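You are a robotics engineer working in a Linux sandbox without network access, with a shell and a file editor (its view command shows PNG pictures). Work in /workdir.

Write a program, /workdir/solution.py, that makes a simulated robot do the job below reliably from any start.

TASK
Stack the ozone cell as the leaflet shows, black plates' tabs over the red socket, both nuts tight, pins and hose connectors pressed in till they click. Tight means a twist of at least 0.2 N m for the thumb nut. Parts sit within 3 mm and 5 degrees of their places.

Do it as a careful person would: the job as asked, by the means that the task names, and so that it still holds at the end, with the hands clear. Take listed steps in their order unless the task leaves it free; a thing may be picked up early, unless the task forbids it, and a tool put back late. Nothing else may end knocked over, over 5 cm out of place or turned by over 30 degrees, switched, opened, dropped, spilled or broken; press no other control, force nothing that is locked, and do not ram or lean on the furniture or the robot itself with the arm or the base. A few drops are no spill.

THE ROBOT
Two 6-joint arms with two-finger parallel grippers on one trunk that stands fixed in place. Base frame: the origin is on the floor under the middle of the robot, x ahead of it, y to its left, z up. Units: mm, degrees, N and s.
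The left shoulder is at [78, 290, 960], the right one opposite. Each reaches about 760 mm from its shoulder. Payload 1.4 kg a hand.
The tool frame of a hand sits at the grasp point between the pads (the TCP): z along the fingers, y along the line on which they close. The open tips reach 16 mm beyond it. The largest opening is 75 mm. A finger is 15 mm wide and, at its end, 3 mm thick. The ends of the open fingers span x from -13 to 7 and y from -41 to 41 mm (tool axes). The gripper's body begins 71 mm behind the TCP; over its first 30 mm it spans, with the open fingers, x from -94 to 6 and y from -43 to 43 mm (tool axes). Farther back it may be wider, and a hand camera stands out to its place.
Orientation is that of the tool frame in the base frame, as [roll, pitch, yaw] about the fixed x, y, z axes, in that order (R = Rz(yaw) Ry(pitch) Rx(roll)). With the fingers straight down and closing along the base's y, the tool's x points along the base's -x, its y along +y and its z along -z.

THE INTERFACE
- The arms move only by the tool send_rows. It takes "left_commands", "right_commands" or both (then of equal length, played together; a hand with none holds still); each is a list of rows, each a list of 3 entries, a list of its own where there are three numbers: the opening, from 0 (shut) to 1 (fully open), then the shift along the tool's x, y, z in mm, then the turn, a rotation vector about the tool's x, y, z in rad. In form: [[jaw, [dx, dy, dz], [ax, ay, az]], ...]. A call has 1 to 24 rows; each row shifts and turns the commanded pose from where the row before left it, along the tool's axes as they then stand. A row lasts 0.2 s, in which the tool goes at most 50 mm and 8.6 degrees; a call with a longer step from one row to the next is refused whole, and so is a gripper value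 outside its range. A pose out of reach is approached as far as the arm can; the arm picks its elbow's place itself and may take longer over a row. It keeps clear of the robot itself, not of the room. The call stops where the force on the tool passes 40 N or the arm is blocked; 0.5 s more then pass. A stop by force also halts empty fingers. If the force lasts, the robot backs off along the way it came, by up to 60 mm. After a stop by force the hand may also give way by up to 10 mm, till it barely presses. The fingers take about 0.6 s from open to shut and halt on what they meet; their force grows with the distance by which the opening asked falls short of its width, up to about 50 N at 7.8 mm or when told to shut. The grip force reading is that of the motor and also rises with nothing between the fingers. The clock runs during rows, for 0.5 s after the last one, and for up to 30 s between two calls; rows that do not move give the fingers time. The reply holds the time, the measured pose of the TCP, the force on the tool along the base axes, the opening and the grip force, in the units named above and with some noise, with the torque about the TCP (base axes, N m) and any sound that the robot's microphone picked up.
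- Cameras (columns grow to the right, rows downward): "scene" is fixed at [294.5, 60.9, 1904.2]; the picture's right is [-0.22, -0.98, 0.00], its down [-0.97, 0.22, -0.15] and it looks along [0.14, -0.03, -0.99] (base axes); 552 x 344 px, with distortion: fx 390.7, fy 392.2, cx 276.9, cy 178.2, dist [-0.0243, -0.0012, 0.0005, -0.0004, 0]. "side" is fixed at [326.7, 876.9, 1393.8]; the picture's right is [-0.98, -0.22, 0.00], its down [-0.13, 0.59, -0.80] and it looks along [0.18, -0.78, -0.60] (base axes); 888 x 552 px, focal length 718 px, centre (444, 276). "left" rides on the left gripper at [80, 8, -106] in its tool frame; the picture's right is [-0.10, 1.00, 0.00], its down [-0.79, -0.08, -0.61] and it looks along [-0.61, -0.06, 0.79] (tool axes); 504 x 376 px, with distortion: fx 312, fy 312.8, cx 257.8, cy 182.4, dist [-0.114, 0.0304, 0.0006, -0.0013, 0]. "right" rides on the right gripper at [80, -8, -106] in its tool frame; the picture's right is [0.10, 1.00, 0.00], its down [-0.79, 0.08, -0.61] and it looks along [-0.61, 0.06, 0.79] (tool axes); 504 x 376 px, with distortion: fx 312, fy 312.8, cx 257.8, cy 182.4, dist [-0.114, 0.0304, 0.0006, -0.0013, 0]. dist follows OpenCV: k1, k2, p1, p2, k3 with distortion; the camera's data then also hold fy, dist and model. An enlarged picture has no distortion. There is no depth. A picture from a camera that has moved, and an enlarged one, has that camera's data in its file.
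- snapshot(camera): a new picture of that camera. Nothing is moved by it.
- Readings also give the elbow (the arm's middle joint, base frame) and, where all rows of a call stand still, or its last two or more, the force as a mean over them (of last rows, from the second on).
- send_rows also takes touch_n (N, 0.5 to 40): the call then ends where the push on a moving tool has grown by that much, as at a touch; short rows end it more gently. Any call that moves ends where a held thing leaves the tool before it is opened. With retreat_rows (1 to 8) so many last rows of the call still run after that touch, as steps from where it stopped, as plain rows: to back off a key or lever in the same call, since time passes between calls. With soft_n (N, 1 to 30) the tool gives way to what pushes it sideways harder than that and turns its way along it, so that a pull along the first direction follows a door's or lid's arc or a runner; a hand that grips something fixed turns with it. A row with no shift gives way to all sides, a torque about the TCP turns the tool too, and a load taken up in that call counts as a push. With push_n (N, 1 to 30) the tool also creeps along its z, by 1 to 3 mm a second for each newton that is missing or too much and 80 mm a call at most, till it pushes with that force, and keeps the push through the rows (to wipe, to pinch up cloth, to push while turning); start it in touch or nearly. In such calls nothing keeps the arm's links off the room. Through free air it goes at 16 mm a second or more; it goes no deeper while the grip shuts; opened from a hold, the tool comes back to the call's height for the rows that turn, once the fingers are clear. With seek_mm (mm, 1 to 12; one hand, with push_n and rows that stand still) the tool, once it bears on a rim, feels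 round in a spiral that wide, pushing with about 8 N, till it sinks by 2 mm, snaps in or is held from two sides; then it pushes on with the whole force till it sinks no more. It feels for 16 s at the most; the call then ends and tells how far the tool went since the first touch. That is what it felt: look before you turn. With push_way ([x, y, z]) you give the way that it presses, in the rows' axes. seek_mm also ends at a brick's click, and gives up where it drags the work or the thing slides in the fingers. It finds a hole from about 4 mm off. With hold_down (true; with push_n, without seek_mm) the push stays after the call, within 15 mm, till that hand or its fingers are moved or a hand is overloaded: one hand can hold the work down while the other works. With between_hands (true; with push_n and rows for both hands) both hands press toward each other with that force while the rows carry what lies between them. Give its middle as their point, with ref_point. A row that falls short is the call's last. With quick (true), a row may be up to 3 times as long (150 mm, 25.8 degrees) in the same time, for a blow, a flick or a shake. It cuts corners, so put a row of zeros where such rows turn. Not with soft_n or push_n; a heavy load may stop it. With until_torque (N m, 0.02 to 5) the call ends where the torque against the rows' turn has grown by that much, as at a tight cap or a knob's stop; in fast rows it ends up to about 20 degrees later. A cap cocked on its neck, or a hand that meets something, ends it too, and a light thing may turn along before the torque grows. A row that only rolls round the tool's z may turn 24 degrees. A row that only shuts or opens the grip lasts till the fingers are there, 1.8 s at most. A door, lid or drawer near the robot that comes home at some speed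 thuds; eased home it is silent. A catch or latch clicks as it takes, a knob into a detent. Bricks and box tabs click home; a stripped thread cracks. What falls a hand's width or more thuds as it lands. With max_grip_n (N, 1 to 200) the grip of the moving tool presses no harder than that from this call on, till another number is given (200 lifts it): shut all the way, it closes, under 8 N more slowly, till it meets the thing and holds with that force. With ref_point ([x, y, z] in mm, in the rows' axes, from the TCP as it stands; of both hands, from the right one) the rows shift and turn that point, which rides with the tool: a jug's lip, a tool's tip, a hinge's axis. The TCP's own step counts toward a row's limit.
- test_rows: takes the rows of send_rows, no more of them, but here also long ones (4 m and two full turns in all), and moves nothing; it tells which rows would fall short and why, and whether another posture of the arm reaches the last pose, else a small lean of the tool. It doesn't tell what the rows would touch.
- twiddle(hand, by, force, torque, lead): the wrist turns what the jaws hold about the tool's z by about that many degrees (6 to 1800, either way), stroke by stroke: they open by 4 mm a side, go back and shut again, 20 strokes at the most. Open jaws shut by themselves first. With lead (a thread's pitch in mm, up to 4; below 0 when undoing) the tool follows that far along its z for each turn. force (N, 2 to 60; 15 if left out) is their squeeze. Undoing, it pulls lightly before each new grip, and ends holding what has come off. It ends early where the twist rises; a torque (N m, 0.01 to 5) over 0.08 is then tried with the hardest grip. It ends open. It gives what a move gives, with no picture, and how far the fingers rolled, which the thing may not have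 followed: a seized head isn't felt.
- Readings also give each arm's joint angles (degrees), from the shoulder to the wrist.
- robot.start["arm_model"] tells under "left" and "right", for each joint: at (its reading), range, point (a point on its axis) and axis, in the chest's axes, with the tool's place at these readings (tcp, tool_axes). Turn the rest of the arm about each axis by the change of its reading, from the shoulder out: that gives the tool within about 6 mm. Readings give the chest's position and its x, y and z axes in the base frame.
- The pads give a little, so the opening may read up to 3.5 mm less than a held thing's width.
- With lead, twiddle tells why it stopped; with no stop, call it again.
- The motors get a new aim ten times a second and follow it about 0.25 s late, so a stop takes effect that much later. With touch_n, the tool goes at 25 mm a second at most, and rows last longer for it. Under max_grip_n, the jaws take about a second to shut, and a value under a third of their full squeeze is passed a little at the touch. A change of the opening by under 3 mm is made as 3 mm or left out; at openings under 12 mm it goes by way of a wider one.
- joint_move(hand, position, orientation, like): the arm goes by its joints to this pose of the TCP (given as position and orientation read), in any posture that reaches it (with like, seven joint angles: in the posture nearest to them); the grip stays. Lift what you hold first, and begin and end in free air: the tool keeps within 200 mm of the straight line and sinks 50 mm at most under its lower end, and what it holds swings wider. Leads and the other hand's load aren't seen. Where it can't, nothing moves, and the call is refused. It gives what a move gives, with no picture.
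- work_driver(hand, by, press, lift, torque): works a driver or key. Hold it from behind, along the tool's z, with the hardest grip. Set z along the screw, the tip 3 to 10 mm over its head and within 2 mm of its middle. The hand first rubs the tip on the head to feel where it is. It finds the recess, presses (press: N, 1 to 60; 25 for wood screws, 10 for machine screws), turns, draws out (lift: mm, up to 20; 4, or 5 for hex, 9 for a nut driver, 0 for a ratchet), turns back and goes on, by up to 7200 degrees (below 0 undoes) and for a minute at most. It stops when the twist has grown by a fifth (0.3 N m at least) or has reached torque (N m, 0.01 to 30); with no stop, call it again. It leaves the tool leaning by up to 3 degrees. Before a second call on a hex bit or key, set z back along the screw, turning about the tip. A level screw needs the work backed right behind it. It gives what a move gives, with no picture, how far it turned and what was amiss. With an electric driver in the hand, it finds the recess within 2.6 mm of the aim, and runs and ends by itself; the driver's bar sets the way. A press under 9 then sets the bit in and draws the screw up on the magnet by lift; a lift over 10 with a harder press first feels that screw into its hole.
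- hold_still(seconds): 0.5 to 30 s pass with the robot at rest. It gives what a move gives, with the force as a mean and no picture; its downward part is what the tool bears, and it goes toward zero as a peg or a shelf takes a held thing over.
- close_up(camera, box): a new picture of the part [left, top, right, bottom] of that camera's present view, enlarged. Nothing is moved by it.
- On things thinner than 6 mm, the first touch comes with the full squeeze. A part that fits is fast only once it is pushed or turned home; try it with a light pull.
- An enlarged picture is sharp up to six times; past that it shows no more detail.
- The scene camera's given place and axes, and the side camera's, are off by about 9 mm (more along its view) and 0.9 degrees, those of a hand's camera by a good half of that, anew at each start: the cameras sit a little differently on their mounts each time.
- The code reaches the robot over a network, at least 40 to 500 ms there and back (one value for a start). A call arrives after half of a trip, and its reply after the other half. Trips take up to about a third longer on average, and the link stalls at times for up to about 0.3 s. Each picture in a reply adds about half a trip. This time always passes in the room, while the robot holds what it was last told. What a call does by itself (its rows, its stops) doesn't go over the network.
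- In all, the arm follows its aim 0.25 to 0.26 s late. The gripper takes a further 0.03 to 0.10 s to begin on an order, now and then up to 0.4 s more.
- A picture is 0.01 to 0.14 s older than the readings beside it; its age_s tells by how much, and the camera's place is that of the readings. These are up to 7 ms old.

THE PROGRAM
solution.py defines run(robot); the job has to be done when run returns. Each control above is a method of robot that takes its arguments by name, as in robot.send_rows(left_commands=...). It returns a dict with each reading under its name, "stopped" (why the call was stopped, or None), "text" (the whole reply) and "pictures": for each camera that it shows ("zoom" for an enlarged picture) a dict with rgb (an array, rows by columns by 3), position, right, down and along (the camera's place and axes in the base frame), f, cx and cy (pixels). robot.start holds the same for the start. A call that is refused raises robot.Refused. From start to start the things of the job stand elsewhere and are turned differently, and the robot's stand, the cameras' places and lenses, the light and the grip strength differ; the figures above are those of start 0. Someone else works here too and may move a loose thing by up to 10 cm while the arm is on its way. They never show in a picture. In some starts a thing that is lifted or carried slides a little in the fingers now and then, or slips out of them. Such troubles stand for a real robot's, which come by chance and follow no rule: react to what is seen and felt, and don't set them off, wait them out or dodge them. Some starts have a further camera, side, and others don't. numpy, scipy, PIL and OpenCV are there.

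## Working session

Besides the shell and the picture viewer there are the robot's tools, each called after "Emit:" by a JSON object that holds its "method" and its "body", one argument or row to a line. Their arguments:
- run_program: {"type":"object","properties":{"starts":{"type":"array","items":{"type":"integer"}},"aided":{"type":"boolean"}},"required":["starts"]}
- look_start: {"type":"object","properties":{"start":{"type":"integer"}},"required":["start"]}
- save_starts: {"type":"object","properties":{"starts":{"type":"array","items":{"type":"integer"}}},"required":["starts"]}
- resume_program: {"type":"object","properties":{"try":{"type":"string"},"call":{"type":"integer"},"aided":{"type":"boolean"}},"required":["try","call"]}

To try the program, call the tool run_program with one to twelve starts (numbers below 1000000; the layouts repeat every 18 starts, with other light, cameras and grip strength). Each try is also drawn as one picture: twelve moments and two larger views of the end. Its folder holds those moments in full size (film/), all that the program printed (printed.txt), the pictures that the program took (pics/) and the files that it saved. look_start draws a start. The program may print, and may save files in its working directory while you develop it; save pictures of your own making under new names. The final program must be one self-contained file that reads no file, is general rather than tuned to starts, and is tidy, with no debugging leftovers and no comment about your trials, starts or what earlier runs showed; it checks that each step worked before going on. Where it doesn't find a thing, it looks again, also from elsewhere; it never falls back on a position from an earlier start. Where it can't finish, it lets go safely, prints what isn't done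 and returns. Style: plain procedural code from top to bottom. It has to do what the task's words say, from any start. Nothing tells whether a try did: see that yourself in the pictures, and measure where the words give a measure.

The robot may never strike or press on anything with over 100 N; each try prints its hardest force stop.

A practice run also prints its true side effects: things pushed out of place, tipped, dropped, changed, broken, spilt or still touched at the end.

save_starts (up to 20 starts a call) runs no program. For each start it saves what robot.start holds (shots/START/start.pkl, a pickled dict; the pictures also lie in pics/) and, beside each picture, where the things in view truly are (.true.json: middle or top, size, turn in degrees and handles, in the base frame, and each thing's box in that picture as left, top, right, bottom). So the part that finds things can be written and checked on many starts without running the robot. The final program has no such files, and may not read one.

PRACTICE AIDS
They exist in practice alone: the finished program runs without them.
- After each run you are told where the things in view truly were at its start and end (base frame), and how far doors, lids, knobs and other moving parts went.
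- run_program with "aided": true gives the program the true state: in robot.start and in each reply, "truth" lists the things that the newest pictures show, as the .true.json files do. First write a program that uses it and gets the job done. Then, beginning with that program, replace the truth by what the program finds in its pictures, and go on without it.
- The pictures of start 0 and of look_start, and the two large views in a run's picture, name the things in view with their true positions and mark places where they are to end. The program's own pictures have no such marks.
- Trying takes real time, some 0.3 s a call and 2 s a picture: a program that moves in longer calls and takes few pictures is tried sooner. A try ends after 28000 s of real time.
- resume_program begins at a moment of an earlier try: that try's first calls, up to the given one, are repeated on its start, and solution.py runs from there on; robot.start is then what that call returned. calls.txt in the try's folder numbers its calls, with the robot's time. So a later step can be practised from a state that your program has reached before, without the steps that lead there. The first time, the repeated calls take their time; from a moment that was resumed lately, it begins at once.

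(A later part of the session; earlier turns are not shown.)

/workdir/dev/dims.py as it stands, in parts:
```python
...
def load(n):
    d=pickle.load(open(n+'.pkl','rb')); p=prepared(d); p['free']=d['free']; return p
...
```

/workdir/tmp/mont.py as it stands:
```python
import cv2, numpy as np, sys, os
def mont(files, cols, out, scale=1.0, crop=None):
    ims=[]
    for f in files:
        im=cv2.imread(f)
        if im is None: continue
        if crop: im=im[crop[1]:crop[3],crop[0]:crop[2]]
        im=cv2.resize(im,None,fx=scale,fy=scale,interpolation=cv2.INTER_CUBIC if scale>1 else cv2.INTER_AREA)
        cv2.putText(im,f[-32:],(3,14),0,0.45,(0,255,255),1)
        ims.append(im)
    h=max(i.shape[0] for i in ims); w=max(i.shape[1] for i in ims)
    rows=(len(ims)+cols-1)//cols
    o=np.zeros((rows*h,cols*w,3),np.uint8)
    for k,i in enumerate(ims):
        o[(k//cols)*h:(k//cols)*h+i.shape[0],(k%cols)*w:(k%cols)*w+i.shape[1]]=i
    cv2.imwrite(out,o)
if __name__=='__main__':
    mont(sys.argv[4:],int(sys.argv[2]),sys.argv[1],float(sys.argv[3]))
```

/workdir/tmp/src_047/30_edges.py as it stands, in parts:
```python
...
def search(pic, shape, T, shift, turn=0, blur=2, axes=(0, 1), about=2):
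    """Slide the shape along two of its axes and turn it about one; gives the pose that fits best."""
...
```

Emit:
{"method": "run_program", "body": {
  "starts": [108,109,110,111,112,113,114,115,116,117,118,119]
}}

```text
start 108: the program ran to its end; ended at 3432 s after 1423 calls; force stops 0; side effects: none; picture: runs/047_start108/film.png
truly, at the start (base frame, mm): cell gasket middle [444.0, 368.0, 759.0], turned -89.0 degrees; anode plate middle [610.0, 387.0, 758.0], turned -89.0 degrees; cell gasket middle [527.0, 369.0, 759.0], turned -89.0 degrees; cathode plate middle [693.0, 388.0, 758.0], turned -89.0 degrees; cell gasket middle [400.0, -180.0, 759.0], turned -90.0 degrees; anode plate middle [649.0, -163.0, 758.0], turned -90.0 degrees; cell gasket middle [483.0, -180.0, 759.0], turned -90.0 degrees; cathode plate middle [566.0, -163.0, 758.0], turned -90.0 degrees; cell gasket middle [717.0, 22.0, 759.0], turned -90.0 degrees; end plate middle [667.0, 190.0, 749.0], turned 94.0 degrees; spacer bush middle [481.0, -63.0, 745.0], turned 43.0 degrees; spacer bush middle [380.0, 376.0, 745.0], turned -109.0 degrees; thumb nut middle [440.0, -18.0, 748.0], turned 90.0 degrees; hose connector middle [364.0, -434.0, 748.0], turned -147.0 degrees; red terminal pin middle [471.0, -353.0, 787.0], turned -158.0 degrees; thumb nut middle [413.0, 33.0, 748.0], turned 88.0 degrees
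truly, at the end (base frame, mm): cell gasket middle [549.0, 90.0, 784.0], turned 90.0 degrees; anode plate middle [550.0, 108.0, 773.0], turned -91.0 degrees; cell gasket middle [550.0, 91.0, 770.0], turned 89.0 degrees; cathode plate middle [550.0, 73.0, 794.0], turned 90.0 degrees; cell gasket middle [549.0, 90.0, 791.0], turned -90.0 degrees; anode plate middle [551.0, 107.0, 787.0], turned -90.0 degrees; cell gasket middle [551.0, 89.0, 777.0], turned -90.0 degrees; cathode plate middle [550.0, 72.0, 780.0], turned 90.0 degrees; cell gasket middle [550.0, 90.0, 798.0], turned -90.0 degrees; end plate middle [549.0, 90.0, 809.0], turned 90.0 degrees; spacer bush middle [550.0, 28.0, 817.0], turned 14.0 degrees; spacer bush middle [550.0, 152.0, 817.0], turned 171.0 degrees; thumb nut middle [550.0, 28.0, 830.0], turned -23.0 degrees; hose connector middle [549.0, 110.0, 828.0], turned 125.0 degrees; red terminal pin middle [550.0, 188.0, 795.0], turned 179.0 degrees; thumb nut middle [550.0, 152.0, 830.0], turned 114.0 degrees
Trying again: the left camera does not find the parts
Trying again: the left camera does not find the parts
Trying again: the grey plate is not where it was
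Trying again: the left arm was stopped: stopped in row 4 (left hand): the held thing left the tool; the commanded pose is now the measured one
Trying again: the pin does not find its socket
Trying again: the fingers do not get down beside the connector
Trying again: the right arm was stopped: stopped in row 20 (right hand): the held thing left the tool; the commanded pose is now the measured one

start 109: the program ran to its end; ended at 2219 s after 933 calls; force stops 0; side effects: none; picture: runs/047_start109/film.png
truly, at the start (base frame, mm): cell gasket middle [73.0, 570.0, 759.0], turned -43.0 degrees; anode plate middle [175.0, 702.0, 758.0], turned -43.0 degrees; cell gasket middle [130.0, 631.0, 759.0], turned -43.0 degrees; cathode plate middle [232.0, 763.0, 758.0], turned -43.0 degrees; cell gasket middle [469.0, 103.0, 759.0], turned -45.0 degrees; anode plate middle [632.0, 292.0, 758.0], turned -45.0 degrees; cell gasket middle [527.0, 162.0, 759.0], turned -45.0 degrees; cathode plate middle [574.0, 233.0, 758.0], turned -45.0 degrees; cell gasket middle [507.0, 428.0, 759.0], turned -49.0 degrees; end plate middle [380.0, 576.0, 749.0], turned -32.0 degrees; spacer bush middle [401.0, 212.0, 745.0], turned -82.0 degrees; spacer bush middle [196.0, 487.0, 745.0], turned 144.0 degrees; thumb nut middle [225.0, 369.0, 748.0], turned -77.0 degrees; hose connector middle [641.0, 230.0, 756.0], turned 124.0 degrees; red terminal pin middle [687.0, 117.0, 787.0], turned -134.0 degrees; thumb nut middle [282.0, 339.0, 748.0], turned -20.0 degrees
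truly, at the end (base frame, mm): cell gasket middle [361.0, 418.0, 784.0], turned 135.0 degrees; anode plate middle [348.0, 429.0, 787.0], turned -45.0 degrees; cell gasket middle [362.0, 417.0, 770.0], turned 135.0 degrees; cathode plate middle [373.0, 405.0, 780.0], turned 135.0 degrees; cell gasket middle [361.0, 417.0, 798.0], turned -45.0 degrees; anode plate middle [348.0, 430.0, 774.0], turned -45.0 degrees; cell gasket middle [360.0, 417.0, 777.0], turned -45.0 degrees; cathode plate middle [373.0, 406.0, 794.0], turned 135.0 degrees; cell gasket middle [361.0, 417.0, 791.0], turned -45.0 degrees; end plate middle [360.0, 417.0, 809.0], turned 135.0 degrees; spacer bush middle [316.0, 460.0, 817.0], turned -83.0 degrees; spacer bush middle [405.0, 373.0, 817.0], turned 35.0 degrees; thumb nut middle [404.0, 373.0, 830.0], turned 174.0 degrees; hose connector middle [374.0, 403.0, 827.0], turned -150.0 degrees; red terminal pin middle [291.0, 487.0, 795.0], turned -149.0 degrees; thumb nut middle [317.0, 461.0, 830.0], turned 44.0 degrees

start 110: the program ran to its end; ended at 2946 s after 1068 calls; force stops 0; side effects: none; picture: runs/047_start110/film.png
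truly, at the start (base frame, mm): cell gasket middle [410.0, 327.0, 759.0], turned -79.0 degrees; anode plate middle [570.0, 375.0, 758.0], turned -79.0 degrees; cell gasket middle [492.0, 342.0, 759.0], turned -79.0 degrees; cathode plate middle [651.0, 390.0, 758.0], turned -79.0 degrees; cell gasket middle [364.0, -254.0, 759.0], turned -86.0 degrees; anode plate middle [611.0, -221.0, 758.0], turned -86.0 degrees; cell gasket middle [446.0, -248.0, 759.0], turned -86.0 degrees; cathode plate middle [528.0, -226.0, 758.0], turned -86.0 degrees; cell gasket middle [617.0, -37.0, 759.0], turned -107.0 degrees; end plate middle [653.0, 147.0, 749.0], turned -67.0 degrees; spacer bush middle [327.0, 110.0, 745.0], turned 61.0 degrees; spacer bush middle [382.0, 106.0, 745.0], turned -33.0 degrees; thumb nut middle [392.0, 183.0, 748.0], turned 23.0 degrees; hose connector middle [454.0, -468.0, 748.0], turned -17.0 degrees; red terminal pin middle [463.0, -402.0, 787.0], turned -175.0 degrees; thumb nut middle [345.0, 21.0, 748.0], turned 44.0 degrees
truly, at the end (base frame, mm): cell gasket middle [501.0, 40.0, 784.0], turned 90.0 degrees; anode plate middle [500.0, 57.0, 787.0], turned -90.0 degrees; cell gasket middle [501.0, 39.0, 770.0], turned 90.0 degrees; cathode plate middle [501.0, 22.0, 780.0], turned 90.0 degrees; cell gasket middle [500.0, 40.0, 791.0], turned -90.0 degrees; anode plate middle [499.0, 57.0, 774.0], turned -90.0 degrees; cell gasket middle [500.0, 39.0, 777.0], turned 90.0 degrees; cathode plate middle [499.0, 23.0, 794.0], turned 90.0 degrees; cell gasket middle [500.0, 39.0, 798.0], turned -90.0 degrees; end plate middle [500.0, 40.0, 809.0], turned -90.0 degrees; spacer bush middle [499.0, 102.0, 817.0], turned -45.0 degrees; spacer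 bush middle [499.0, -22.0, 817.0], turned 90.0 degrees; thumb nut middle [500.0, -22.0, 830.0], turned -67.0 degrees; hose connector middle [500.0, 20.0, 827.0], turned -162.0 degrees; red terminal pin middle [500.0, 138.0, 795.0], turned -103.0 degrees; thumb nut middle [500.0, 102.0, 830.0], turned 28.0 degrees

start 111: the program ran to its end; ended at 2504 s after 1035 calls; force stops 0; side effects: none; picture: runs/047_start111/film.png
truly, at the start (base frame, mm): cell gasket middle [423.0, 344.0, 759.0], turned -83.0 degrees; anode plate middle [586.0, 381.0, 758.0], turned -83.0 degrees; cell gasket middle [506.0, 354.0, 759.0], turned -83.0 degrees; cathode plate middle [668.0, 391.0, 758.0], turned -83.0 degrees; cell gasket middle [360.0, -225.0, 759.0], turned -93.0 degrees; anode plate middle [609.0, -222.0, 758.0], turned -93.0 degrees; cell gasket middle [442.0, -230.0, 759.0], turned -93.0 degrees; cathode plate middle [526.0, -217.0, 758.0], turned -93.0 degrees; cell gasket middle [649.0, -41.0, 759.0], turned -84.0 degrees; end plate middle [646.0, 152.0, 749.0], turned -101.0 degrees; spacer bush middle [311.0, -60.0, 745.0], turned -103.0 degrees; spacer bush middle [528.0, 245.0, 745.0], turned -51.0 degrees; thumb nut middle [408.0, 181.0, 748.0], turned 127.0 degrees; hose connector middle [514.0, -432.0, 748.0], turned 176.0 degrees; red terminal pin middle [500.0, -375.0, 787.0], turned 180.0 degrees; thumb nut middle [305.0, 55.0, 748.0], turned -125.0 degrees
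truly, at the end (base frame, mm): cell gasket middle [501.0, 39.0, 784.0], turned 90.0 degrees; anode plate middle [501.0, 56.0, 774.0], turned -90.0 degrees; cell gasket middle [501.0, 39.0, 770.0], turned 90.0 degrees; cathode plate middle [500.0, 22.0, 794.0], turned 90.0 degrees; cell gasket middle [500.0, 40.0, 791.0], turned -90.0 degrees; anode plate middle [500.0, 57.0, 787.0], turned -90.0 degrees; cell gasket middle [499.0, 40.0, 777.0], turned -90.0 degrees; cathode plate middle [501.0, 23.0, 780.0], turned 90.0 degrees; cell gasket middle [499.0, 40.0, 798.0], turned -90.0 degrees; end plate middle [500.0, 40.0, 809.0], turned -90.0 degrees; spacer bush middle [500.0, 102.0, 817.0], turned 129.0 degrees; spacer bush middle [499.0, -22.0, 817.0], turned -33.0 degrees; thumb nut middle [500.0, -22.0, 830.0], turned 50.0 degrees; hose connector middle [499.0, 20.0, 828.0], turned -171.0 degrees; red terminal pin middle [500.0, 138.0, 795.0], turned -104.0 degrees; thumb nut middle [500.0, 102.0, 830.0], turned 81.0 degrees
Trying again: the left arm was stopped: stopped in row 5 (left hand): the held thing left the tool; the commanded pose is now the measured one

start 112: the program ran to its end; ended at 2588 s after 975 calls; force stops 0; side effects: none; picture: runs/047_start112/film.png
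truly, at the start (base frame, mm): cell gasket middle [331.0, 463.0, 759.0], turned -96.0 degrees; anode plate middle [498.0, 463.0, 758.0], turned -96.0 degrees; cell gasket middle [414.0, 455.0, 759.0], turned -96.0 degrees; cathode plate middle [580.0, 455.0, 758.0], turned -96.0 degrees; cell gasket middle [290.0, -145.0, 759.0], turned -87.0 degrees; anode plate middle [538.0, -117.0, 758.0], turned -87.0 degrees; cell gasket middle [373.0, -141.0, 759.0], turned -87.0 degrees; cathode plate middle [455.0, -120.0, 758.0], turned -87.0 degrees; cell gasket middle [599.0, 72.0, 759.0], turned -92.0 degrees; end plate middle [610.0, 254.0, 749.0], turned -69.0 degrees; spacer bush middle [353.0, -16.0, 745.0], turned 19.0 degrees; spacer bush middle [392.0, 295.0, 745.0], turned 89.0 degrees; thumb nut middle [283.0, 110.0, 748.0], turned -84.0 degrees; hose connector middle [250.0, 2.0, 748.0], turned 168.0 degrees; red terminal pin middle [428.0, -310.0, 787.0], turned 158.0 degrees; thumb nut middle [276.0, 215.0, 748.0], turned -101.0 degrees
truly, at the end (base frame, mm): cell gasket middle [449.0, 140.0, 784.0], turned 90.0 degrees; anode plate middle [450.0, 157.0, 774.0], turned -90.0 degrees; cell gasket middle [450.0, 140.0, 770.0], turned 90.0 degrees; cathode plate middle [449.0, 123.0, 794.0], turned 90.0 degrees; cell gasket middle [450.0, 140.0, 791.0], turned -90.0 degrees; anode plate middle [450.0, 157.0, 787.0], turned -90.0 degrees; cell gasket middle [450.0, 140.0, 777.0], turned -90.0 degrees; cathode plate middle [451.0, 123.0, 780.0], turned 90.0 degrees; cell gasket middle [450.0, 139.0, 798.0], turned -90.0 degrees; end plate middle [451.0, 140.0, 809.0], turned -90.0 degrees; spacer bush middle [449.0, 78.0, 817.0], turned 33.0 degrees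; spacer bush middle [450.0, 202.0, 817.0], turned 59.0 degrees; thumb nut middle [450.0, 202.0, 830.0], turned -41.0 degrees; hose connector middle [451.0, 120.0, 827.0], turned 134.0 degrees; red terminal pin middle [450.0, 238.0, 795.0], turned 167.0 degrees; thumb nut middle [450.0, 78.0, 830.0], turned 123.0 degrees

start 113: the program ran to its end; ended at 2767 s after 1167 calls; force stops 0; side effects: none; picture: runs/047_start113/film.png
truly, at the start (base frame, mm): cell gasket middle [437.0, 288.0, 759.0], turned -81.0 degrees; anode plate middle [599.0, 329.0, 758.0], turned -81.0 degrees; cell gasket middle [519.0, 300.0, 759.0], turned -81.0 degrees; cathode plate middle [681.0, 341.0, 758.0], turned -81.0 degrees; cell gasket middle [404.0, -304.0, 759.0], turned -90.0 degrees; anode plate middle [653.0, -286.0, 758.0], turned -90.0 degrees; cell gasket middle [487.0, -304.0, 759.0], turned -90.0 degrees; cathode plate middle [570.0, -286.0, 758.0], turned -90.0 degrees; cell gasket middle [665.0, -90.0, 759.0], turned -90.0 degrees; end plate middle [675.0, 77.0, 749.0], turned -93.0 degrees; spacer bush middle [558.0, 169.0, 745.0], turned -117.0 degrees; spacer bush middle [422.0, 58.0, 745.0], turned 164.0 degrees; thumb nut middle [401.0, -6.0, 748.0], turned 7.0 degrees; hose connector middle [722.0, -352.0, 748.0], turned 55.0 degrees; red terminal pin middle [515.0, -458.0, 787.0], turned -158.0 degrees; thumb nut middle [373.0, 87.0, 748.0], turned -16.0 degrees
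truly, at the end (base frame, mm): cell gasket middle [550.0, -11.0, 791.0], turned -90.0 degrees; anode plate middle [551.0, 6.0, 773.0], turned -90.0 degrees; cell gasket middle [551.0, -11.0, 770.0], turned -90.0 degrees; cathode plate middle [551.0, -27.0, 794.0], turned 90.0 degrees; cell gasket middle [550.0, -11.0, 784.0], turned 90.0 degrees; anode plate middle [551.0, 7.0, 787.0], turned -90.0 degrees; cell gasket middle [550.0, -10.0, 777.0], turned -90.0 degrees; cathode plate middle [551.0, -27.0, 780.0], turned 90.0 degrees; cell gasket middle [550.0, -11.0, 798.0], turned 90.0 degrees; end plate middle [549.0, -11.0, 809.0], turned -90.0 degrees; spacer bush middle [550.0, -72.0, 817.0], turned 152.0 degrees; spacer bush middle [550.0, 52.0, 817.0], turned -152.0 degrees; thumb nut middle [550.0, 52.0, 830.0], turned -60.0 degrees; hose connector middle [549.0, -31.0, 827.0], turned 176.0 degrees; red terminal pin middle [550.0, 88.0, 795.0], turned -173.0 degrees; thumb nut middle [550.0, -72.0, 830.0], turned -130.0 degrees

start 114: the program ran to its end; ended at 2398 s after 1050 calls; force stops 0; side effects: none; picture: runs/047_start114/film.png
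truly, at the start (base frame, mm): cell gasket middle [362.0, 343.0, 759.0], turned -84.0 degrees; anode plate middle [525.0, 378.0, 758.0], turned -84.0 degrees; cell gasket middle [444.0, 352.0, 759.0], turned -84.0 degrees; cathode plate middle [608.0, 387.0, 758.0], turned -84.0 degrees; cell gasket middle [412.0, -215.0, 759.0], turned -101.0 degrees; anode plate middle [660.0, -245.0, 758.0], turned -101.0 degrees; cell gasket middle [494.0, -231.0, 759.0], turned -101.0 degrees; cathode plate middle [578.0, -229.0, 758.0], turned -101.0 degrees; cell gasket middle [632.0, -29.0, 759.0], turned -95.0 degrees; end plate middle [623.0, 142.0, 749.0], turned -84.0 degrees; spacer bush middle [365.0, 169.0, 745.0], turned 177.0 degrees; spacer bush middle [442.0, -108.0, 745.0], turned 106.0 degrees; thumb nut middle [379.0, -49.0, 748.0], turned 164.0 degrees; hose connector middle [701.0, -331.0, 748.0], turned -51.0 degrees; red terminal pin middle [533.0, -397.0, 787.0], turned 172.0 degrees; thumb nut middle [372.0, 4.0, 748.0], turned 96.0 degrees
truly, at the end (base frame, mm): cell gasket middle [501.0, 40.0, 784.0], turned 90.0 degrees; anode plate middle [500.0, 57.0, 774.0], turned -90.0 degrees; cell gasket middle [499.0, 41.0, 770.0], turned 90.0 degrees; cathode plate middle [500.0, 23.0, 794.0], turned 90.0 degrees; cell gasket middle [500.0, 40.0, 791.0], turned -90.0 degrees; anode plate middle [501.0, 57.0, 787.0], turned -90.0 degrees; cell gasket middle [500.0, 40.0, 777.0], turned -90.0 degrees; cathode plate middle [500.0, 24.0, 780.0], turned 90.0 degrees; cell gasket middle [499.0, 39.0, 798.0], turned -90.0 degrees; end plate middle [499.0, 40.0, 809.0], turned -90.0 degrees; spacer bush middle [500.0, 102.0, 817.0], turned -166.0 degrees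; spacer bush middle [499.0, -22.0, 817.0], turned 77.0 degrees; thumb nut middle [500.0, 102.0, 830.0], turned -123.0 degrees; hose connector middle [499.0, 20.0, 828.0], turned 164.0 degrees; red terminal pin middle [500.0, 138.0, 795.0], turned -166.0 degrees; thumb nut middle [500.0, -22.0, 830.0], turned -74.0 degrees

start 115: the program ran to its end; ended at 2900 s after 1241 calls; force stops 0; side effects: none; picture: runs/047_start115/film.png
truly, at the start (base frame, mm): cell gasket middle [346.0, 364.0, 759.0], turned -97.0 degrees; anode plate middle [513.0, 361.0, 758.0], turned -97.0 degrees; cell gasket middle [428.0, 354.0, 759.0], turned -97.0 degrees; cathode plate middle [595.0, 351.0, 758.0], turned -97.0 degrees; cell gasket middle [356.0, -249.0, 759.0], turned -90.0 degrees; anode plate middle [604.0, -231.0, 758.0], turned -90.0 degrees; cell gasket middle [439.0, -249.0, 759.0], turned -90.0 degrees; cathode plate middle [521.0, -232.0, 758.0], turned -90.0 degrees; cell gasket middle [611.0, -44.0, 759.0], turned -81.0 degrees; end plate middle [626.0, 128.0, 749.0], turned -77.0 degrees; spacer bush middle [397.0, 165.0, 745.0], turned 16.0 degrees; spacer bush middle [403.0, 85.0, 745.0], turned 28.0 degrees; thumb nut middle [397.0, -6.0, 748.0], turned -176.0 degrees; hose connector middle [644.0, -184.0, 748.0], turned 117.0 degrees; red terminal pin middle [519.0, -415.0, 787.0], turned 166.0 degrees; thumb nut middle [334.0, 15.0, 748.0], turned 30.0 degrees
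truly, at the end (base frame, mm): cell gasket middle [501.0, 40.0, 784.0], turned 90.0 degrees; anode plate middle [501.0, 58.0, 773.0], turned -90.0 degrees; cell gasket middle [499.0, 41.0, 770.0], turned 90.0 degrees; cathode plate middle [499.0, 24.0, 794.0], turned 90.0 degrees; cell gasket middle [500.0, 40.0, 791.0], turned -90.0 degrees; anode plate middle [500.0, 57.0, 787.0], turned -90.0 degrees; cell gasket middle [499.0, 39.0, 777.0], turned -90.0 degrees; cathode plate middle [499.0, 22.0, 780.0], turned 90.0 degrees; cell gasket middle [501.0, 40.0, 798.0], turned -90.0 degrees; end plate middle [501.0, 39.0, 809.0], turned -90.0 degrees; spacer bush middle [500.0, 102.0, 817.0], turned 40.0 degrees; spacer bush middle [499.0, -23.0, 817.0], turned 44.0 degrees; thumb nut middle [500.0, -22.0, 830.0], turned 117.0 degrees; hose connector middle [500.0, 19.0, 827.0], turned 164.0 degrees; red terminal pin middle [500.0, 138.0, 795.0], turned 101.0 degrees; thumb nut middle [500.0, 102.0, 830.0], turned 117.0 degrees
Trying again: the bush is not where it was
Trying again: the pin does not find its socket

start 116: the program ran to its end; ended at 2058 s after 880 calls; force stops 0; side effects: none; picture: runs/047_start116/film.png
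truly, at the start (base frame, mm): cell gasket middle [309.0, 365.0, 759.0], turned -89.0 degrees; anode plate middle [474.0, 385.0, 758.0], turned -89.0 degrees; cell gasket middle [392.0, 367.0, 759.0], turned -89.0 degrees; cathode plate middle [557.0, 386.0, 758.0], turned -89.0 degrees; cell gasket middle [279.0, -182.0, 759.0], turned -93.0 degrees; anode plate middle [529.0, -177.0, 758.0], turned -93.0 degrees; cell gasket middle [362.0, -186.0, 759.0], turned -93.0 degrees; cathode plate middle [446.0, -173.0, 758.0], turned -93.0 degrees; cell gasket middle [588.0, 16.0, 759.0], turned -93.0 degrees; end plate middle [594.0, 186.0, 749.0], turned -84.0 degrees; spacer bush middle [328.0, 503.0, 745.0], turned -144.0 degrees; spacer bush middle [274.0, 104.0, 745.0], turned 89.0 degrees; thumb nut middle [331.0, 90.0, 748.0], turned -108.0 degrees; hose connector middle [548.0, -385.0, 748.0], turned 174.0 degrees; red terminal pin middle [433.0, -315.0, 787.0], turned 178.0 degrees; thumb nut middle [367.0, -12.0, 748.0], turned 16.0 degrees
truly, at the end (base frame, mm): cell gasket middle [451.0, 89.0, 784.0], turned 90.0 degrees; anode plate middle [451.0, 108.0, 774.0], turned -90.0 degrees; cell gasket middle [451.0, 89.0, 770.0], turned 90.0 degrees; cathode plate middle [450.0, 73.0, 794.0], turned 90.0 degrees; cell gasket middle [449.0, 90.0, 791.0], turned -90.0 degrees; anode plate middle [451.0, 108.0, 787.0], turned -90.0 degrees; cell gasket middle [451.0, 89.0, 777.0], turned -90.0 degrees; cathode plate middle [450.0, 73.0, 780.0], turned 90.0 degrees; cell gasket middle [450.0, 91.0, 798.0], turned -90.0 degrees; end plate middle [450.0, 90.0, 809.0], turned -90.0 degrees; spacer bush middle [449.0, 152.0, 817.0], turned -117.0 degrees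; spacer bush middle [450.0, 28.0, 817.0], turned 76.0 degrees; thumb nut middle [450.0, 152.0, 830.0], turned 23.0 degrees; hose connector middle [548.0, -385.0, 748.0], turned 174.0 degrees; red terminal pin middle [450.0, 188.0, 795.0], turned -95.0 degrees; thumb nut middle [450.0, 28.0, 830.0], turned 133.0 degrees
Trying again: no connector can be reached
Trying again: no connector can be reached
Trying again: no connector can be reached
Trying again: no connector can be reached
Trying again: no connector can be reached
Trying again: no connector can be reached
Stopped: too many mishaps in a row. Not done: connector, connector

start 117: the program ran to its end; ended at 2946 s after 1081 calls; force stops 0; side effects: none; picture: runs/047_start117/film.png
truly, at the start (base frame, mm): cell gasket middle [356.0, 327.0, 759.0], turned -94.0 degrees; anode plate middle [523.0, 332.0, 758.0], turned -94.0 degrees; cell gasket middle [439.0, 321.0, 759.0], turned -94.0 degrees; cathode plate middle [606.0, 326.0, 758.0], turned -94.0 degrees; cell gasket middle [383.0, -248.0, 759.0], turned -91.0 degrees; anode plate middle [632.0, -234.0, 758.0], turned -91.0 degrees; cell gasket middle [466.0, -249.0, 759.0], turned -91.0 degrees; cathode plate middle [549.0, -233.0, 758.0], turned -91.0 degrees; cell gasket middle [650.0, -49.0, 759.0], turned -95.0 degrees; end plate middle [614.0, 126.0, 749.0], turned -90.0 degrees; spacer bush middle [408.0, -93.0, 745.0], turned 67.0 degrees; spacer bush middle [411.0, 146.0, 745.0], turned 102.0 degrees; thumb nut middle [336.0, 136.0, 748.0], turned -175.0 degrees; hose connector middle [383.0, -454.0, 748.0], turned 147.0 degrees; red terminal pin middle [494.0, -399.0, 787.0], turned -176.0 degrees; thumb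 nut middle [376.0, 50.0, 748.0], turned 90.0 degrees
truly, at the end (base frame, mm): cell gasket middle [500.0, 40.0, 784.0], turned 90.0 degrees; anode plate middle [501.0, 57.0, 774.0], turned -90.0 degrees; cell gasket middle [501.0, 39.0, 770.0], turned 90.0 degrees; cathode plate middle [500.0, 23.0, 794.0], turned 90.0 degrees; cell gasket middle [501.0, 40.0, 791.0], turned -90.0 degrees; anode plate middle [500.0, 57.0, 787.0], turned -90.0 degrees; cell gasket middle [500.0, 40.0, 777.0], turned -90.0 degrees; cathode plate middle [500.0, 23.0, 780.0], turned 90.0 degrees; cell gasket middle [500.0, 40.0, 798.0], turned -90.0 degrees; end plate middle [499.0, 40.0, 809.0], turned 90.0 degrees; spacer bush middle [499.0, -23.0, 817.0], turned 22.0 degrees; spacer bush middle [500.0, 101.0, 817.0], turned 125.0 degrees; thumb nut middle [500.0, 102.0, 830.0], turned 172.0 degrees; hose connector middle [499.0, 60.0, 827.0], turned -171.0 degrees; red terminal pin middle [500.0, 138.0, 795.0], turned -132.0 degrees; thumb nut middle [500.0, -22.0, 830.0], turned 165.0 degrees
Trying again: the right arm was stopped: stopped in row 5 (right hand): the held thing left the tool; the commanded pose is now the measured one
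Trying again: the left arm was stopped: stopped in row 4 (left hand): the held thing left the tool; the commanded pose is now the measured one

start 118: the program ran to its end; ended at 2512 s after 1116 calls; force stops 0; side effects: none; picture: runs/047_start118/film.png
truly, at the start (base frame, mm): cell gasket middle [433.0, 438.0, 759.0], turned -77.0 degrees; anode plate middle [591.0, 493.0, 758.0], turned -77.0 degrees; cell gasket middle [514.0, 458.0, 759.0], turned -77.0 degrees; cathode plate middle [671.0, 513.0, 758.0], turned -77.0 degrees; cell gasket middle [391.0, -149.0, 759.0], turned -91.0 degrees; anode plate middle [640.0, -137.0, 758.0], turned -91.0 degrees; cell gasket middle [474.0, -151.0, 759.0], turned -91.0 degrees; cathode plate middle [557.0, -135.0, 758.0], turned -91.0 degrees; cell gasket middle [630.0, 64.0, 759.0], turned -105.0 degrees; end plate middle [635.0, 261.0, 749.0], turned -85.0 degrees; spacer bush middle [361.0, 54.0, 745.0], turned -56.0 degrees; spacer bush middle [298.0, 230.0, 745.0], turned -36.0 degrees; thumb nut middle [515.0, 307.0, 748.0], turned 96.0 degrees; hose connector middle [308.0, -238.0, 748.0], turned -25.0 degrees; red terminal pin middle [526.0, -271.0, 787.0], turned -178.0 degrees; thumb nut middle [318.0, 280.0, 748.0], turned 20.0 degrees
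truly, at the end (base frame, mm): cell gasket middle [499.0, 141.0, 784.0], turned 90.0 degrees; anode plate middle [500.0, 158.0, 774.0], turned -90.0 degrees; cell gasket middle [499.0, 141.0, 770.0], turned 90.0 degrees; cathode plate middle [501.0, 122.0, 794.0], turned 90.0 degrees; cell gasket middle [499.0, 140.0, 791.0], turned -90.0 degrees; anode plate middle [501.0, 157.0, 787.0], turned -90.0 degrees; cell gasket middle [500.0, 139.0, 777.0], turned -90.0 degrees; cathode plate middle [500.0, 123.0, 780.0], turned 90.0 degrees; cell gasket middle [499.0, 141.0, 798.0], turned -90.0 degrees; end plate middle [501.0, 141.0, 809.0], turned -90.0 degrees; spacer bush middle [500.0, 202.0, 817.0], turned 77.0 degrees; spacer bush middle [500.0, 78.0, 817.0], turned 114.0 degrees; thumb nut middle [500.0, 202.0, 830.0], turned 16.0 degrees; hose connector middle [501.0, 161.0, 827.0], turned -150.0 degrees; red terminal pin middle [500.0, 238.0, 795.0], turned 163.0 degrees; thumb nut middle [500.0, 78.0, 830.0], turned -139.0 degrees
Trying again: the left arm was stopped: stopped in row 6 (left hand): the held thing left the tool; the commanded pose is now the measured one
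solution.py:1193: RuntimeWarning: divide by zero encountered in log
  unlike = [np.abs(np.log(colour_at(image, T @ pose(rz(k)), tab) / body)).max() for k in (0, np.pi)]
solution.py:1198: RuntimeWarning: invalid value encountered in scalar divide
  redness = [c[0] / c[1] for c in sockets]
Trying again: the fingers do not get down beside the connector
Trying again: the connector does not show in the fingers

start 119: the program ran to its end; ended at 2507 s after 1073 calls; force stops 0; side effects: none; picture: runs/047_start119/film.png
truly, at the start (base frame, mm): cell gasket middle [325.0, 472.0, 759.0], turned -99.0 degrees; anode plate middle [491.0, 463.0, 758.0], turned -99.0 degrees; cell gasket middle [407.0, 459.0, 759.0], turned -99.0 degrees; cathode plate middle [573.0, 450.0, 758.0], turned -99.0 degrees; cell gasket middle [300.0, -130.0, 759.0], turned -90.0 degrees; anode plate middle [549.0, -113.0, 758.0], turned -90.0 degrees; cell gasket middle [383.0, -130.0, 759.0], turned -90.0 degrees; cathode plate middle [466.0, -113.0, 758.0], turned -90.0 degrees; cell gasket middle [618.0, 52.0, 759.0], turned -99.0 degrees; end plate middle [610.0, 224.0, 749.0], turned 92.0 degrees; spacer bush middle [350.0, 123.0, 745.0], turned 144.0 degrees; spacer bush middle [300.0, 124.0, 745.0], turned -85.0 degrees; thumb nut middle [379.0, -18.0, 748.0], turned 112.0 degrees; hose connector middle [618.0, -100.0, 748.0], turned -58.0 degrees; red terminal pin middle [567.0, -317.0, 787.0], turned 157.0 degrees; thumb nut middle [253.0, 40.0, 748.0], turned 140.0 degrees
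truly, at the end (base frame, mm): cell gasket middle [450.0, 141.0, 784.0], turned 90.0 degrees; anode plate middle [449.0, 157.0, 774.0], turned -90.0 degrees; cell gasket middle [451.0, 139.0, 770.0], turned 90.0 degrees; cathode plate middle [451.0, 122.0, 794.0], turned 90.0 degrees; cell gasket middle [451.0, 139.0, 791.0], turned -90.0 degrees; anode plate middle [451.0, 157.0, 787.0], turned -90.0 degrees; cell gasket middle [451.0, 139.0, 777.0], turned -90.0 degrees; cathode plate middle [450.0, 123.0, 780.0], turned 90.0 degrees; cell gasket middle [450.0, 140.0, 798.0], turned -91.0 degrees; end plate middle [451.0, 140.0, 809.0], turned 90.0 degrees; spacer bush middle [450.0, 78.0, 817.0], turned -140.0 degrees; spacer bush middle [449.0, 202.0, 817.0], turned -26.0 degrees; thumb nut middle [450.0, 202.0, 830.0], turned 140.0 degrees; hose connector middle [450.0, 120.0, 827.0], turned 119.0 degrees; red terminal pin middle [450.0, 238.0, 795.0], turned -101.0 degrees; thumb nut middle [450.0, 78.0, 830.0], turned 134.0 degrees
Trying again: the connector is not where it was
Trying again: the fingers do not get down beside the connector
Trying again: the fingers do not get down beside the connector
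```

```bash
cd /workdir && ls runs/047_start116/ runs/047_start116/film | head -40; ls runs/047_start116/pics | wc -l; ls runs/047_start116/pics | tail -12; python3 -c "
from PIL import Image
import glob
for f in sorted(glob.glob('runs/047_start116/film/*'))[-3:]+['runs/047_start116/film.png']: print(f,Image.open(f).size)"; tail -5 runs/047_start116/calls.txt | cut -c1-200
```

```text
runs/047_start116/:
calls.txt
film
film.png
pics
printed.txt
solution.py

runs/047_start116/film:
00_0s.png
01_47s.png
02_129s.png
03_216s.png
04_345s.png
05_667s.png
06_828s.png
07_1143s.png
08_1412s.png
09_1736s.png
10_2020s.png
11_2058s.png
222
925_scene.json
925_scene.png
926_zoom.json
926_zoom.png
927_zoom.json
927_zoom.png
936_scene.json
936_scene.png
937_zoom.json
937_zoom.png
938_zoom.json
938_zoom.png
runs/047_start116/film/09_1736s.png (640, 400)
runs/047_start116/film/10_2020s.png (640, 400)
runs/047_start116/film/11_2058s.png (640, 400)
runs/047_start116/film.png (1280, 1000)
876 2051.3 s test_rows
877 2054.3 s send_rows
878 2055.2 s joint_move
879 2055.4 s test_rows
880 2058.1 s send_rows
```

View /workdir/runs/047_start116/film.png

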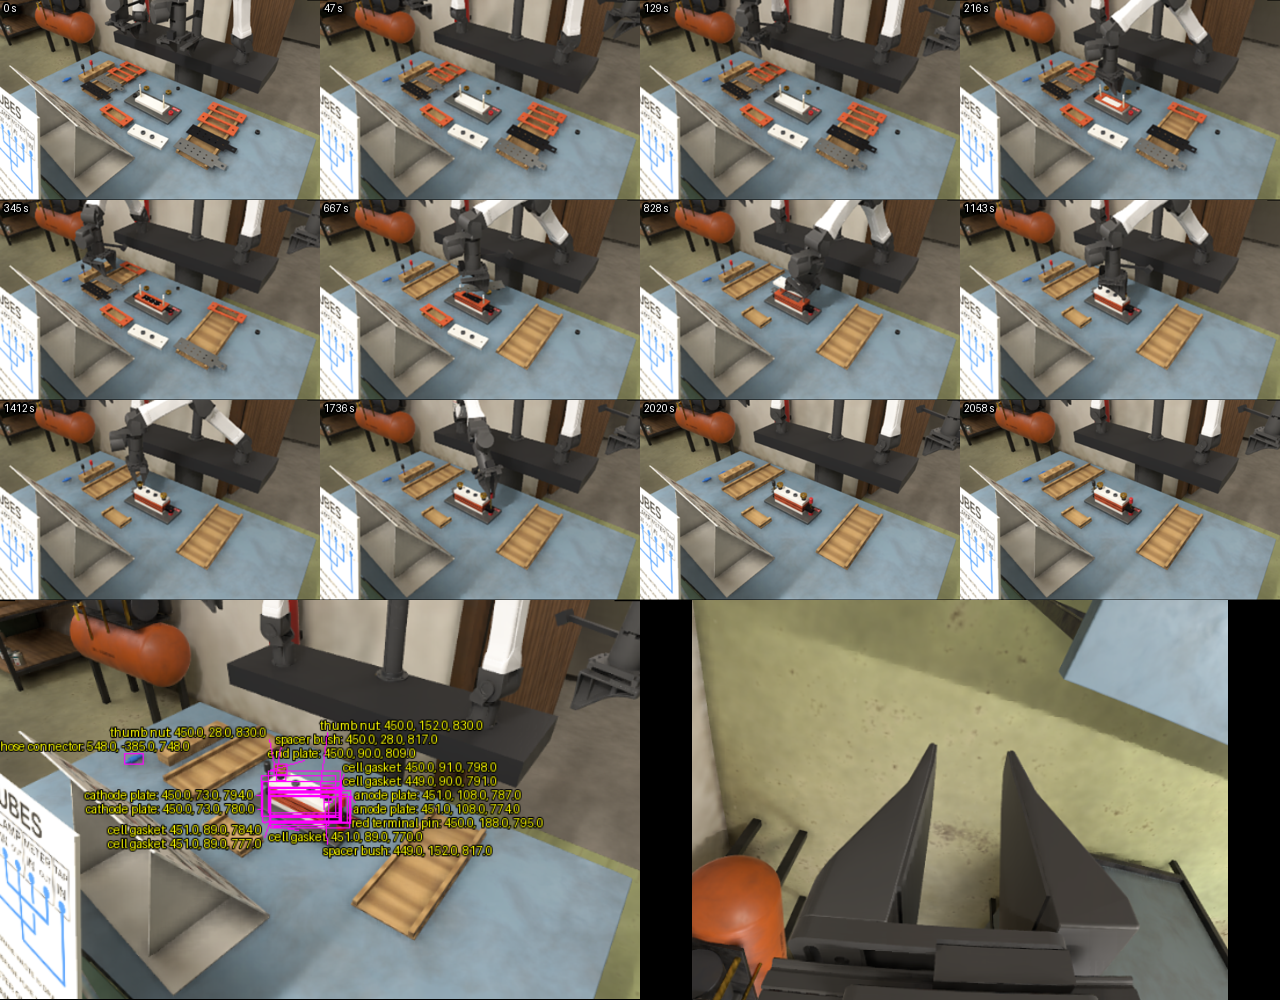

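```bash
cd /workdir && ls runs/047_start116/pics | grep -v json | head -24 | tr '\n' ' '; cat runs/047_start116/pics/936_scene.json | head -c 700; echo; ls dev; sed -n 1,40p dev/o7.py | cut -c1-200; python3 tmp/mont.py tmp/a.png 3 1.0 runs/047_start116/pics/936_scene.png runs/047_start116/pics/937_zoom.png runs/047_start116/pics/938_zoom.png
```

```text
000_left.png 000_right.png 000_scene.png 000_side.png 011_scene.png 012_zoom.png 013_zoom.png 020_scene.png 021_zoom.png 022_zoom.png 030_scene.png 031_zoom.png 032_zoom.png 039_scene.png 040_zoom.png 041_zoom.png 050_left.png 055_left.png 060_left.png 065_left.png 072_right.png 078_right.png 081_right.png 086_right.png {"position": [1008.9, 581.0, 1378.7], "right": [-0.6027, 0.798, 0.0], "down": [0.494, 0.3731, -0.7853], "along": [-0.6267, -0.4733, -0.6191], "f": 397.5, "cx": 276.9, "cy": 178.2, "fy": 399.1, "dist": [-0.0243, -0.0012, 0.0005, -0.0004, 0], "model": "radial", "age_s": 0.104}
L.py
P.py
b1.py
b2.py
body.py
c1.py
c2.py
c3.py
c4.py
c5.py
c6.py
debug.py
dims.py
e10.py
e11.py
e12.py
e13.py
e14.py
e2.py
e3.py
e4.py
f1.py
g1.py
h1.py
h2.py
i1.py
j1.py
j2.py
k1.py
kin.py
lib0.py
m1.py
m2.py
meas.py
n1.py
n10.py
n2.py
n3.py
n4.py
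n5.py
n6.py
n7.py
n8.py
n9.py
nlib.py
o1.py
o2.py
o3.py
o4.py
o5.py
o6.py
o7.py
o8.py
q1.py
q2.py
q3.py
q4.py
s1.py
sv.py
t1.py
t10.py
t11.py
t12.py
t13.py
t2.py
t3.py
t4.py
t5.py
t6.py
t7.py
t8.py
v1.py
v10.py
v2.py
v3.py
v4.py
v5.py
v6.py
v7.py
v8.py
v9.py
vis0.py
exec(open('/workdir/dev/o6.py').read().split("if __name__=='__main__':\n  for s in SS:\n    t0")[0])
def loadw(s):
    a,b,c=pickle.load(open(f'/workdir/tmp/w{s}.pkl','rb')); S.clear(); S.update(a,ease=0,snapped=False); THINGS[:]=b; ARM.update(c)
    for t in THINGS: t['shape']=SHAPE[t['kind']]; t['home']=t['T']; t['doubtful']=False; t['failed']=[]
OUT=[]
def carry_out(t,m):
    OUT.append('%s(%d,%d)'%(t['kind'][:3],*t['T'][:2,3])+desc(t,m))
    t['T']=shifted(t['T'],m['shift']) if 'hook' in m else m['spot']['T']
    if m.get('final'): t['state']='set'
def do(step):
    OUT.clear(); kind,slot=STEPS[step]
    try: bring(step)
    except Trouble as e:
        if not things(kind,state='loose'): return kind+' MISSING FAIL'
        t=things(kind,state='loose')[0]; OUT.append('%s(%d,%d) FAIL %s'%(kind[:3],*t['T'][:2,3],e)); t.update(T=goal_of(kind,slot,level_for(step))['T'],state='set')
    return ' '.join(OUT)
if __name__=='__main__':
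  for s in SS:
    loadw(s); t0=time.time(); OUT.clear(); fetch_from_behind(); R=['PRE '+' '.join(OUT)]*bool(OUT)+[do(k) for k in range(len(STEPS))]
    print('==',s,'%.0fs'%(time.time()-t0),' | '.join(R),flush=True)
```

View /workdir/tmp/a.png

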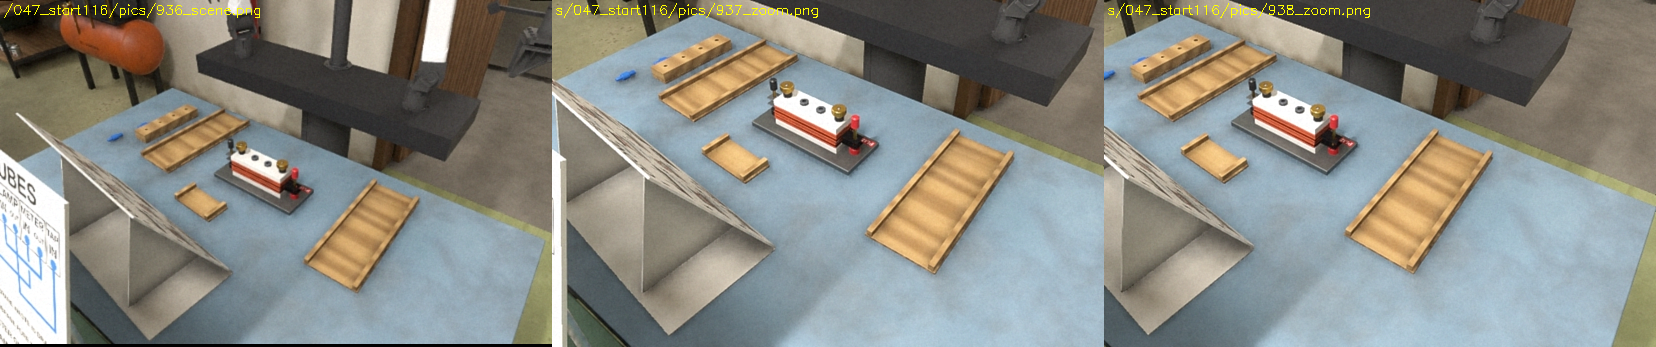

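```bash
cd /workdir && cat dev/sv.py | cut -c1-220; cat dev/s1.py | head -30 | cut -c1-220; sed -n '/^def prepared/,/^def /p' src/30_edges.py; cat runs/047_start116/pics/937_zoom.json
```

```text
exec(open('/workdir/dev/L.py').read())
import sys,json,collections
def park(h,s): pass
def surveys(run_):
    """tile sets of a run: scene snapshot followed by zooms"""
    d=f'/workdir/runs/{run_}/pics/'; fs=sorted(glob.glob(d+'*.json'),key=lambda f:int(f.split('/')[-1].split('_')[0])); out=[]; cur=None
    for f in fs:
        if f.endswith('_scene.json'): cur=[]; out.append(cur)
        elif f.endswith('_zoom.json') and cur is not None and json.load(open(f))['position'][2]>1500: cur.append(f)
        else: cur=None
    return [o for o in out if o]
def tiles_of(fs): return [prepared(dict({k:np.array(v) if isinstance(v,list) else v for k,v in json.load(open(f)).items()},rgb=np.ascontiguousarray(cv2.imread(f[:-5]+'.png')[:,:,::-1]))) for f in fs]
def fresh():
    S.clear(); THINGS.clear(); S.update(x=np.zeros(0),P=np.zeros((0,0))); new_slot(np.r_[8,8,12,rad([.8,.8,.8])])
def picture(name,tiles,crop=(slice(150,600),slice(130,1050))):
    im=table_map(tiles)[0]; o=np.ascontiguousarray((im*[90,110,125]).clip(0,255).astype(np.uint8)[:,:,::-1])
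    for t in THINGS:
        if t['state']!='loose': continue
        k,T=t['kind'],t['T']; p=cells_of(T[:3,3]).astype(int); q=cells_of(apply(T,[0,0,47] if k in PLUGS else [40,0,0] if k not in('nut','bush') else [0,0,0])).astype(int)
        cv2.line(o,tuple(map(int,p)),tuple(map(int,q)),(0,255,0)); cv2.putText(o,k[:5],tuple(map(int,p+[6,-6])),0,.35,(0,255,255))
    cv2.imwrite(name,o[crop])
if __name__=='__main__':
  for run_ in sys.argv[1:]:
    fresh(); out=[]
    for fs in surveys(run_)[:2]:
        tiles=tiles_of(fs); overhead_tiles=lambda:tiles; survey()
        out.append({k:len(things(k)) for k,n in dict(NEEDED,**FURNITURE).items() if len(things(k))!=n})
        if len(out)==1: picture(f'tmp/z_{run_}.png',tiles)
        if not out[-1]: break
    print(run_,out,flush=True)
_tiles=overhead_tiles
def overhead_tiles():
    t=_tiles(); pickle.dump({'tiles':[{k:v for k,v in p.items() if k not in('gx','gy','free','screens')} for p in t],'x':S['x'][:6]},open('survey%03d.pkl'%D['calls'],'wb')); return t
@guarded
def run(robot):
    opening_moves(robot)
    dbg({k:len(things(k))-n for k,n in dict(NEEDED,**FURNITURE).items() if len(things(k))!=n})
    for h in SIDE: dbg(h,deg(offsets(h)),shift_of(h),ARM[h]['mount'][:3,3])
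def prepared(pic):
    pic = dict(pic, free=np.ones(pic['rgb'].shape[:2], np.uint8), screens=[])
    pic['gx'], pic['gy'] = gradients(pic['rgb'])
    return pic


def edge_points(pic, shape, T, spacing=4):
{"position": [1008.9, 581.0, 1378.7], "right": [-0.6027, 0.798, 0.0], "down": [0.494, 0.3731, -0.7853], "along": [-0.6267, -0.4733, -0.6191], "f": 505.6, "cx": 280.2, "cy": 127.9, "age_s": 0.096}
```

```bash
cd /workdir && python3 - <<'EOF'
import glob,json,re
R={}
for f in glob.glob('runs/*/pics/000_scene.json')+glob.glob('shots/*/pics/000_scene.json'):
    s=int(re.search(r'(?:start|shots/)(\d+)',f)[1]); j=json.load(open(f)); R[s]=(j['position'],j['along'],j['f'])
for s in sorted(R):
    p,a,f=R[s]
    if p[2]<1700 or a[2]>-0.9: print(s,s%18,p,a,f)
print(len(R),sorted(R))
import numpy as np
P=np.array([R[s][0] for s in R if R[s][0][2]>1700]); print(P.min(0),P.max(0))
EOF
```

```text
116 8 [1008.9, 581.0, 1378.7] [-0.6267, -0.4733, -0.6191] 397.5
82 [0, 1, 2, 3, 4, 5, 6, 7, 8, 9, 10, 11, 12, 13, 14, 15, 16, 17, 18, 19, 21, 23, 24, 25, 27, 30, 31, 33, 36, 37, 39, 41, 43, 48, 54, 55, 56, 58, 61, 62, 63, 65, 66, 67, 68, 71, 73, 74, 75, 76, 77, 78, 79, 82, 83, 84, 87, 88, 90, 91, 92, 93, 94, 95, 98, 99, 101, 103, 104, 107, 108, 109, 110, 111, 112, 113, 114, 115, 116, 117, 118, 119]
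[-204.8 -355.8 1822.7] [ 879.6  472.1 2326.5]
```

```bash
cd /workdir && cat > tmp/ends.py <<'EOF'
# last hand picture that shows the cell + film's last view, for each try of a batch
import glob,sys,cv2,json,numpy as np
tiles=[]
for run in sorted(glob.glob(f'runs/{sys.argv[1]}_start*')):
    f=sorted(glob.glob(run+'/film/*.png'))[-1]; im=cv2.imread(f)
    b,g,r=im.astype(int).transpose(2,0,1); m=((r>2.0*g)&(r>120)).astype(np.uint8); w=cv2.erode((im.min(2)>205).astype(np.uint8),np.ones((3,3))); bl=((b>1.9*r)&(b>110)).astype(np.float32)
    s=cv2.blur(m.astype(np.float32),(50,50))**.5*cv2.blur(w.astype(np.float32),(50,50))*(cv2.blur(bl,(50,50))+1e-4)**.3
    y,x=np.unravel_index(s.argmax(),s.shape); x=min(max(x-65,0),640-130); y=min(max(y-50,0),400-100)
    t=cv2.resize(im[y:y+100,x:x+130],None,fx=3.6,fy=3.6,interpolation=cv2.INTER_CUBIC); cv2.putText(t,run[9:],(5,20),0,.7,(0,255,255),2); tiles.append(t)
while len(tiles)%4: tiles.append(tiles[0]*0)
cv2.imwrite('tmp/a.png',np.vstack([np.hstack(tiles[i:i+4]) for i in range(0,len(tiles),4)]))
EOF
python3 tmp/ends.py 047; grep -c "" runs/047_start1*/calls.txt | head -0; grep -i -m3 "snap" runs/047_start109/calls.txt; sed -n 1,3p runs/047_start109/calls.txt
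```

```text
8 14.5 s snapshot
20 31.1 s snapshot
24 40.6 s snapshot
1 1.1 s joint_move
2 1.3 s test_rows
3 6.1 s send_rows
```

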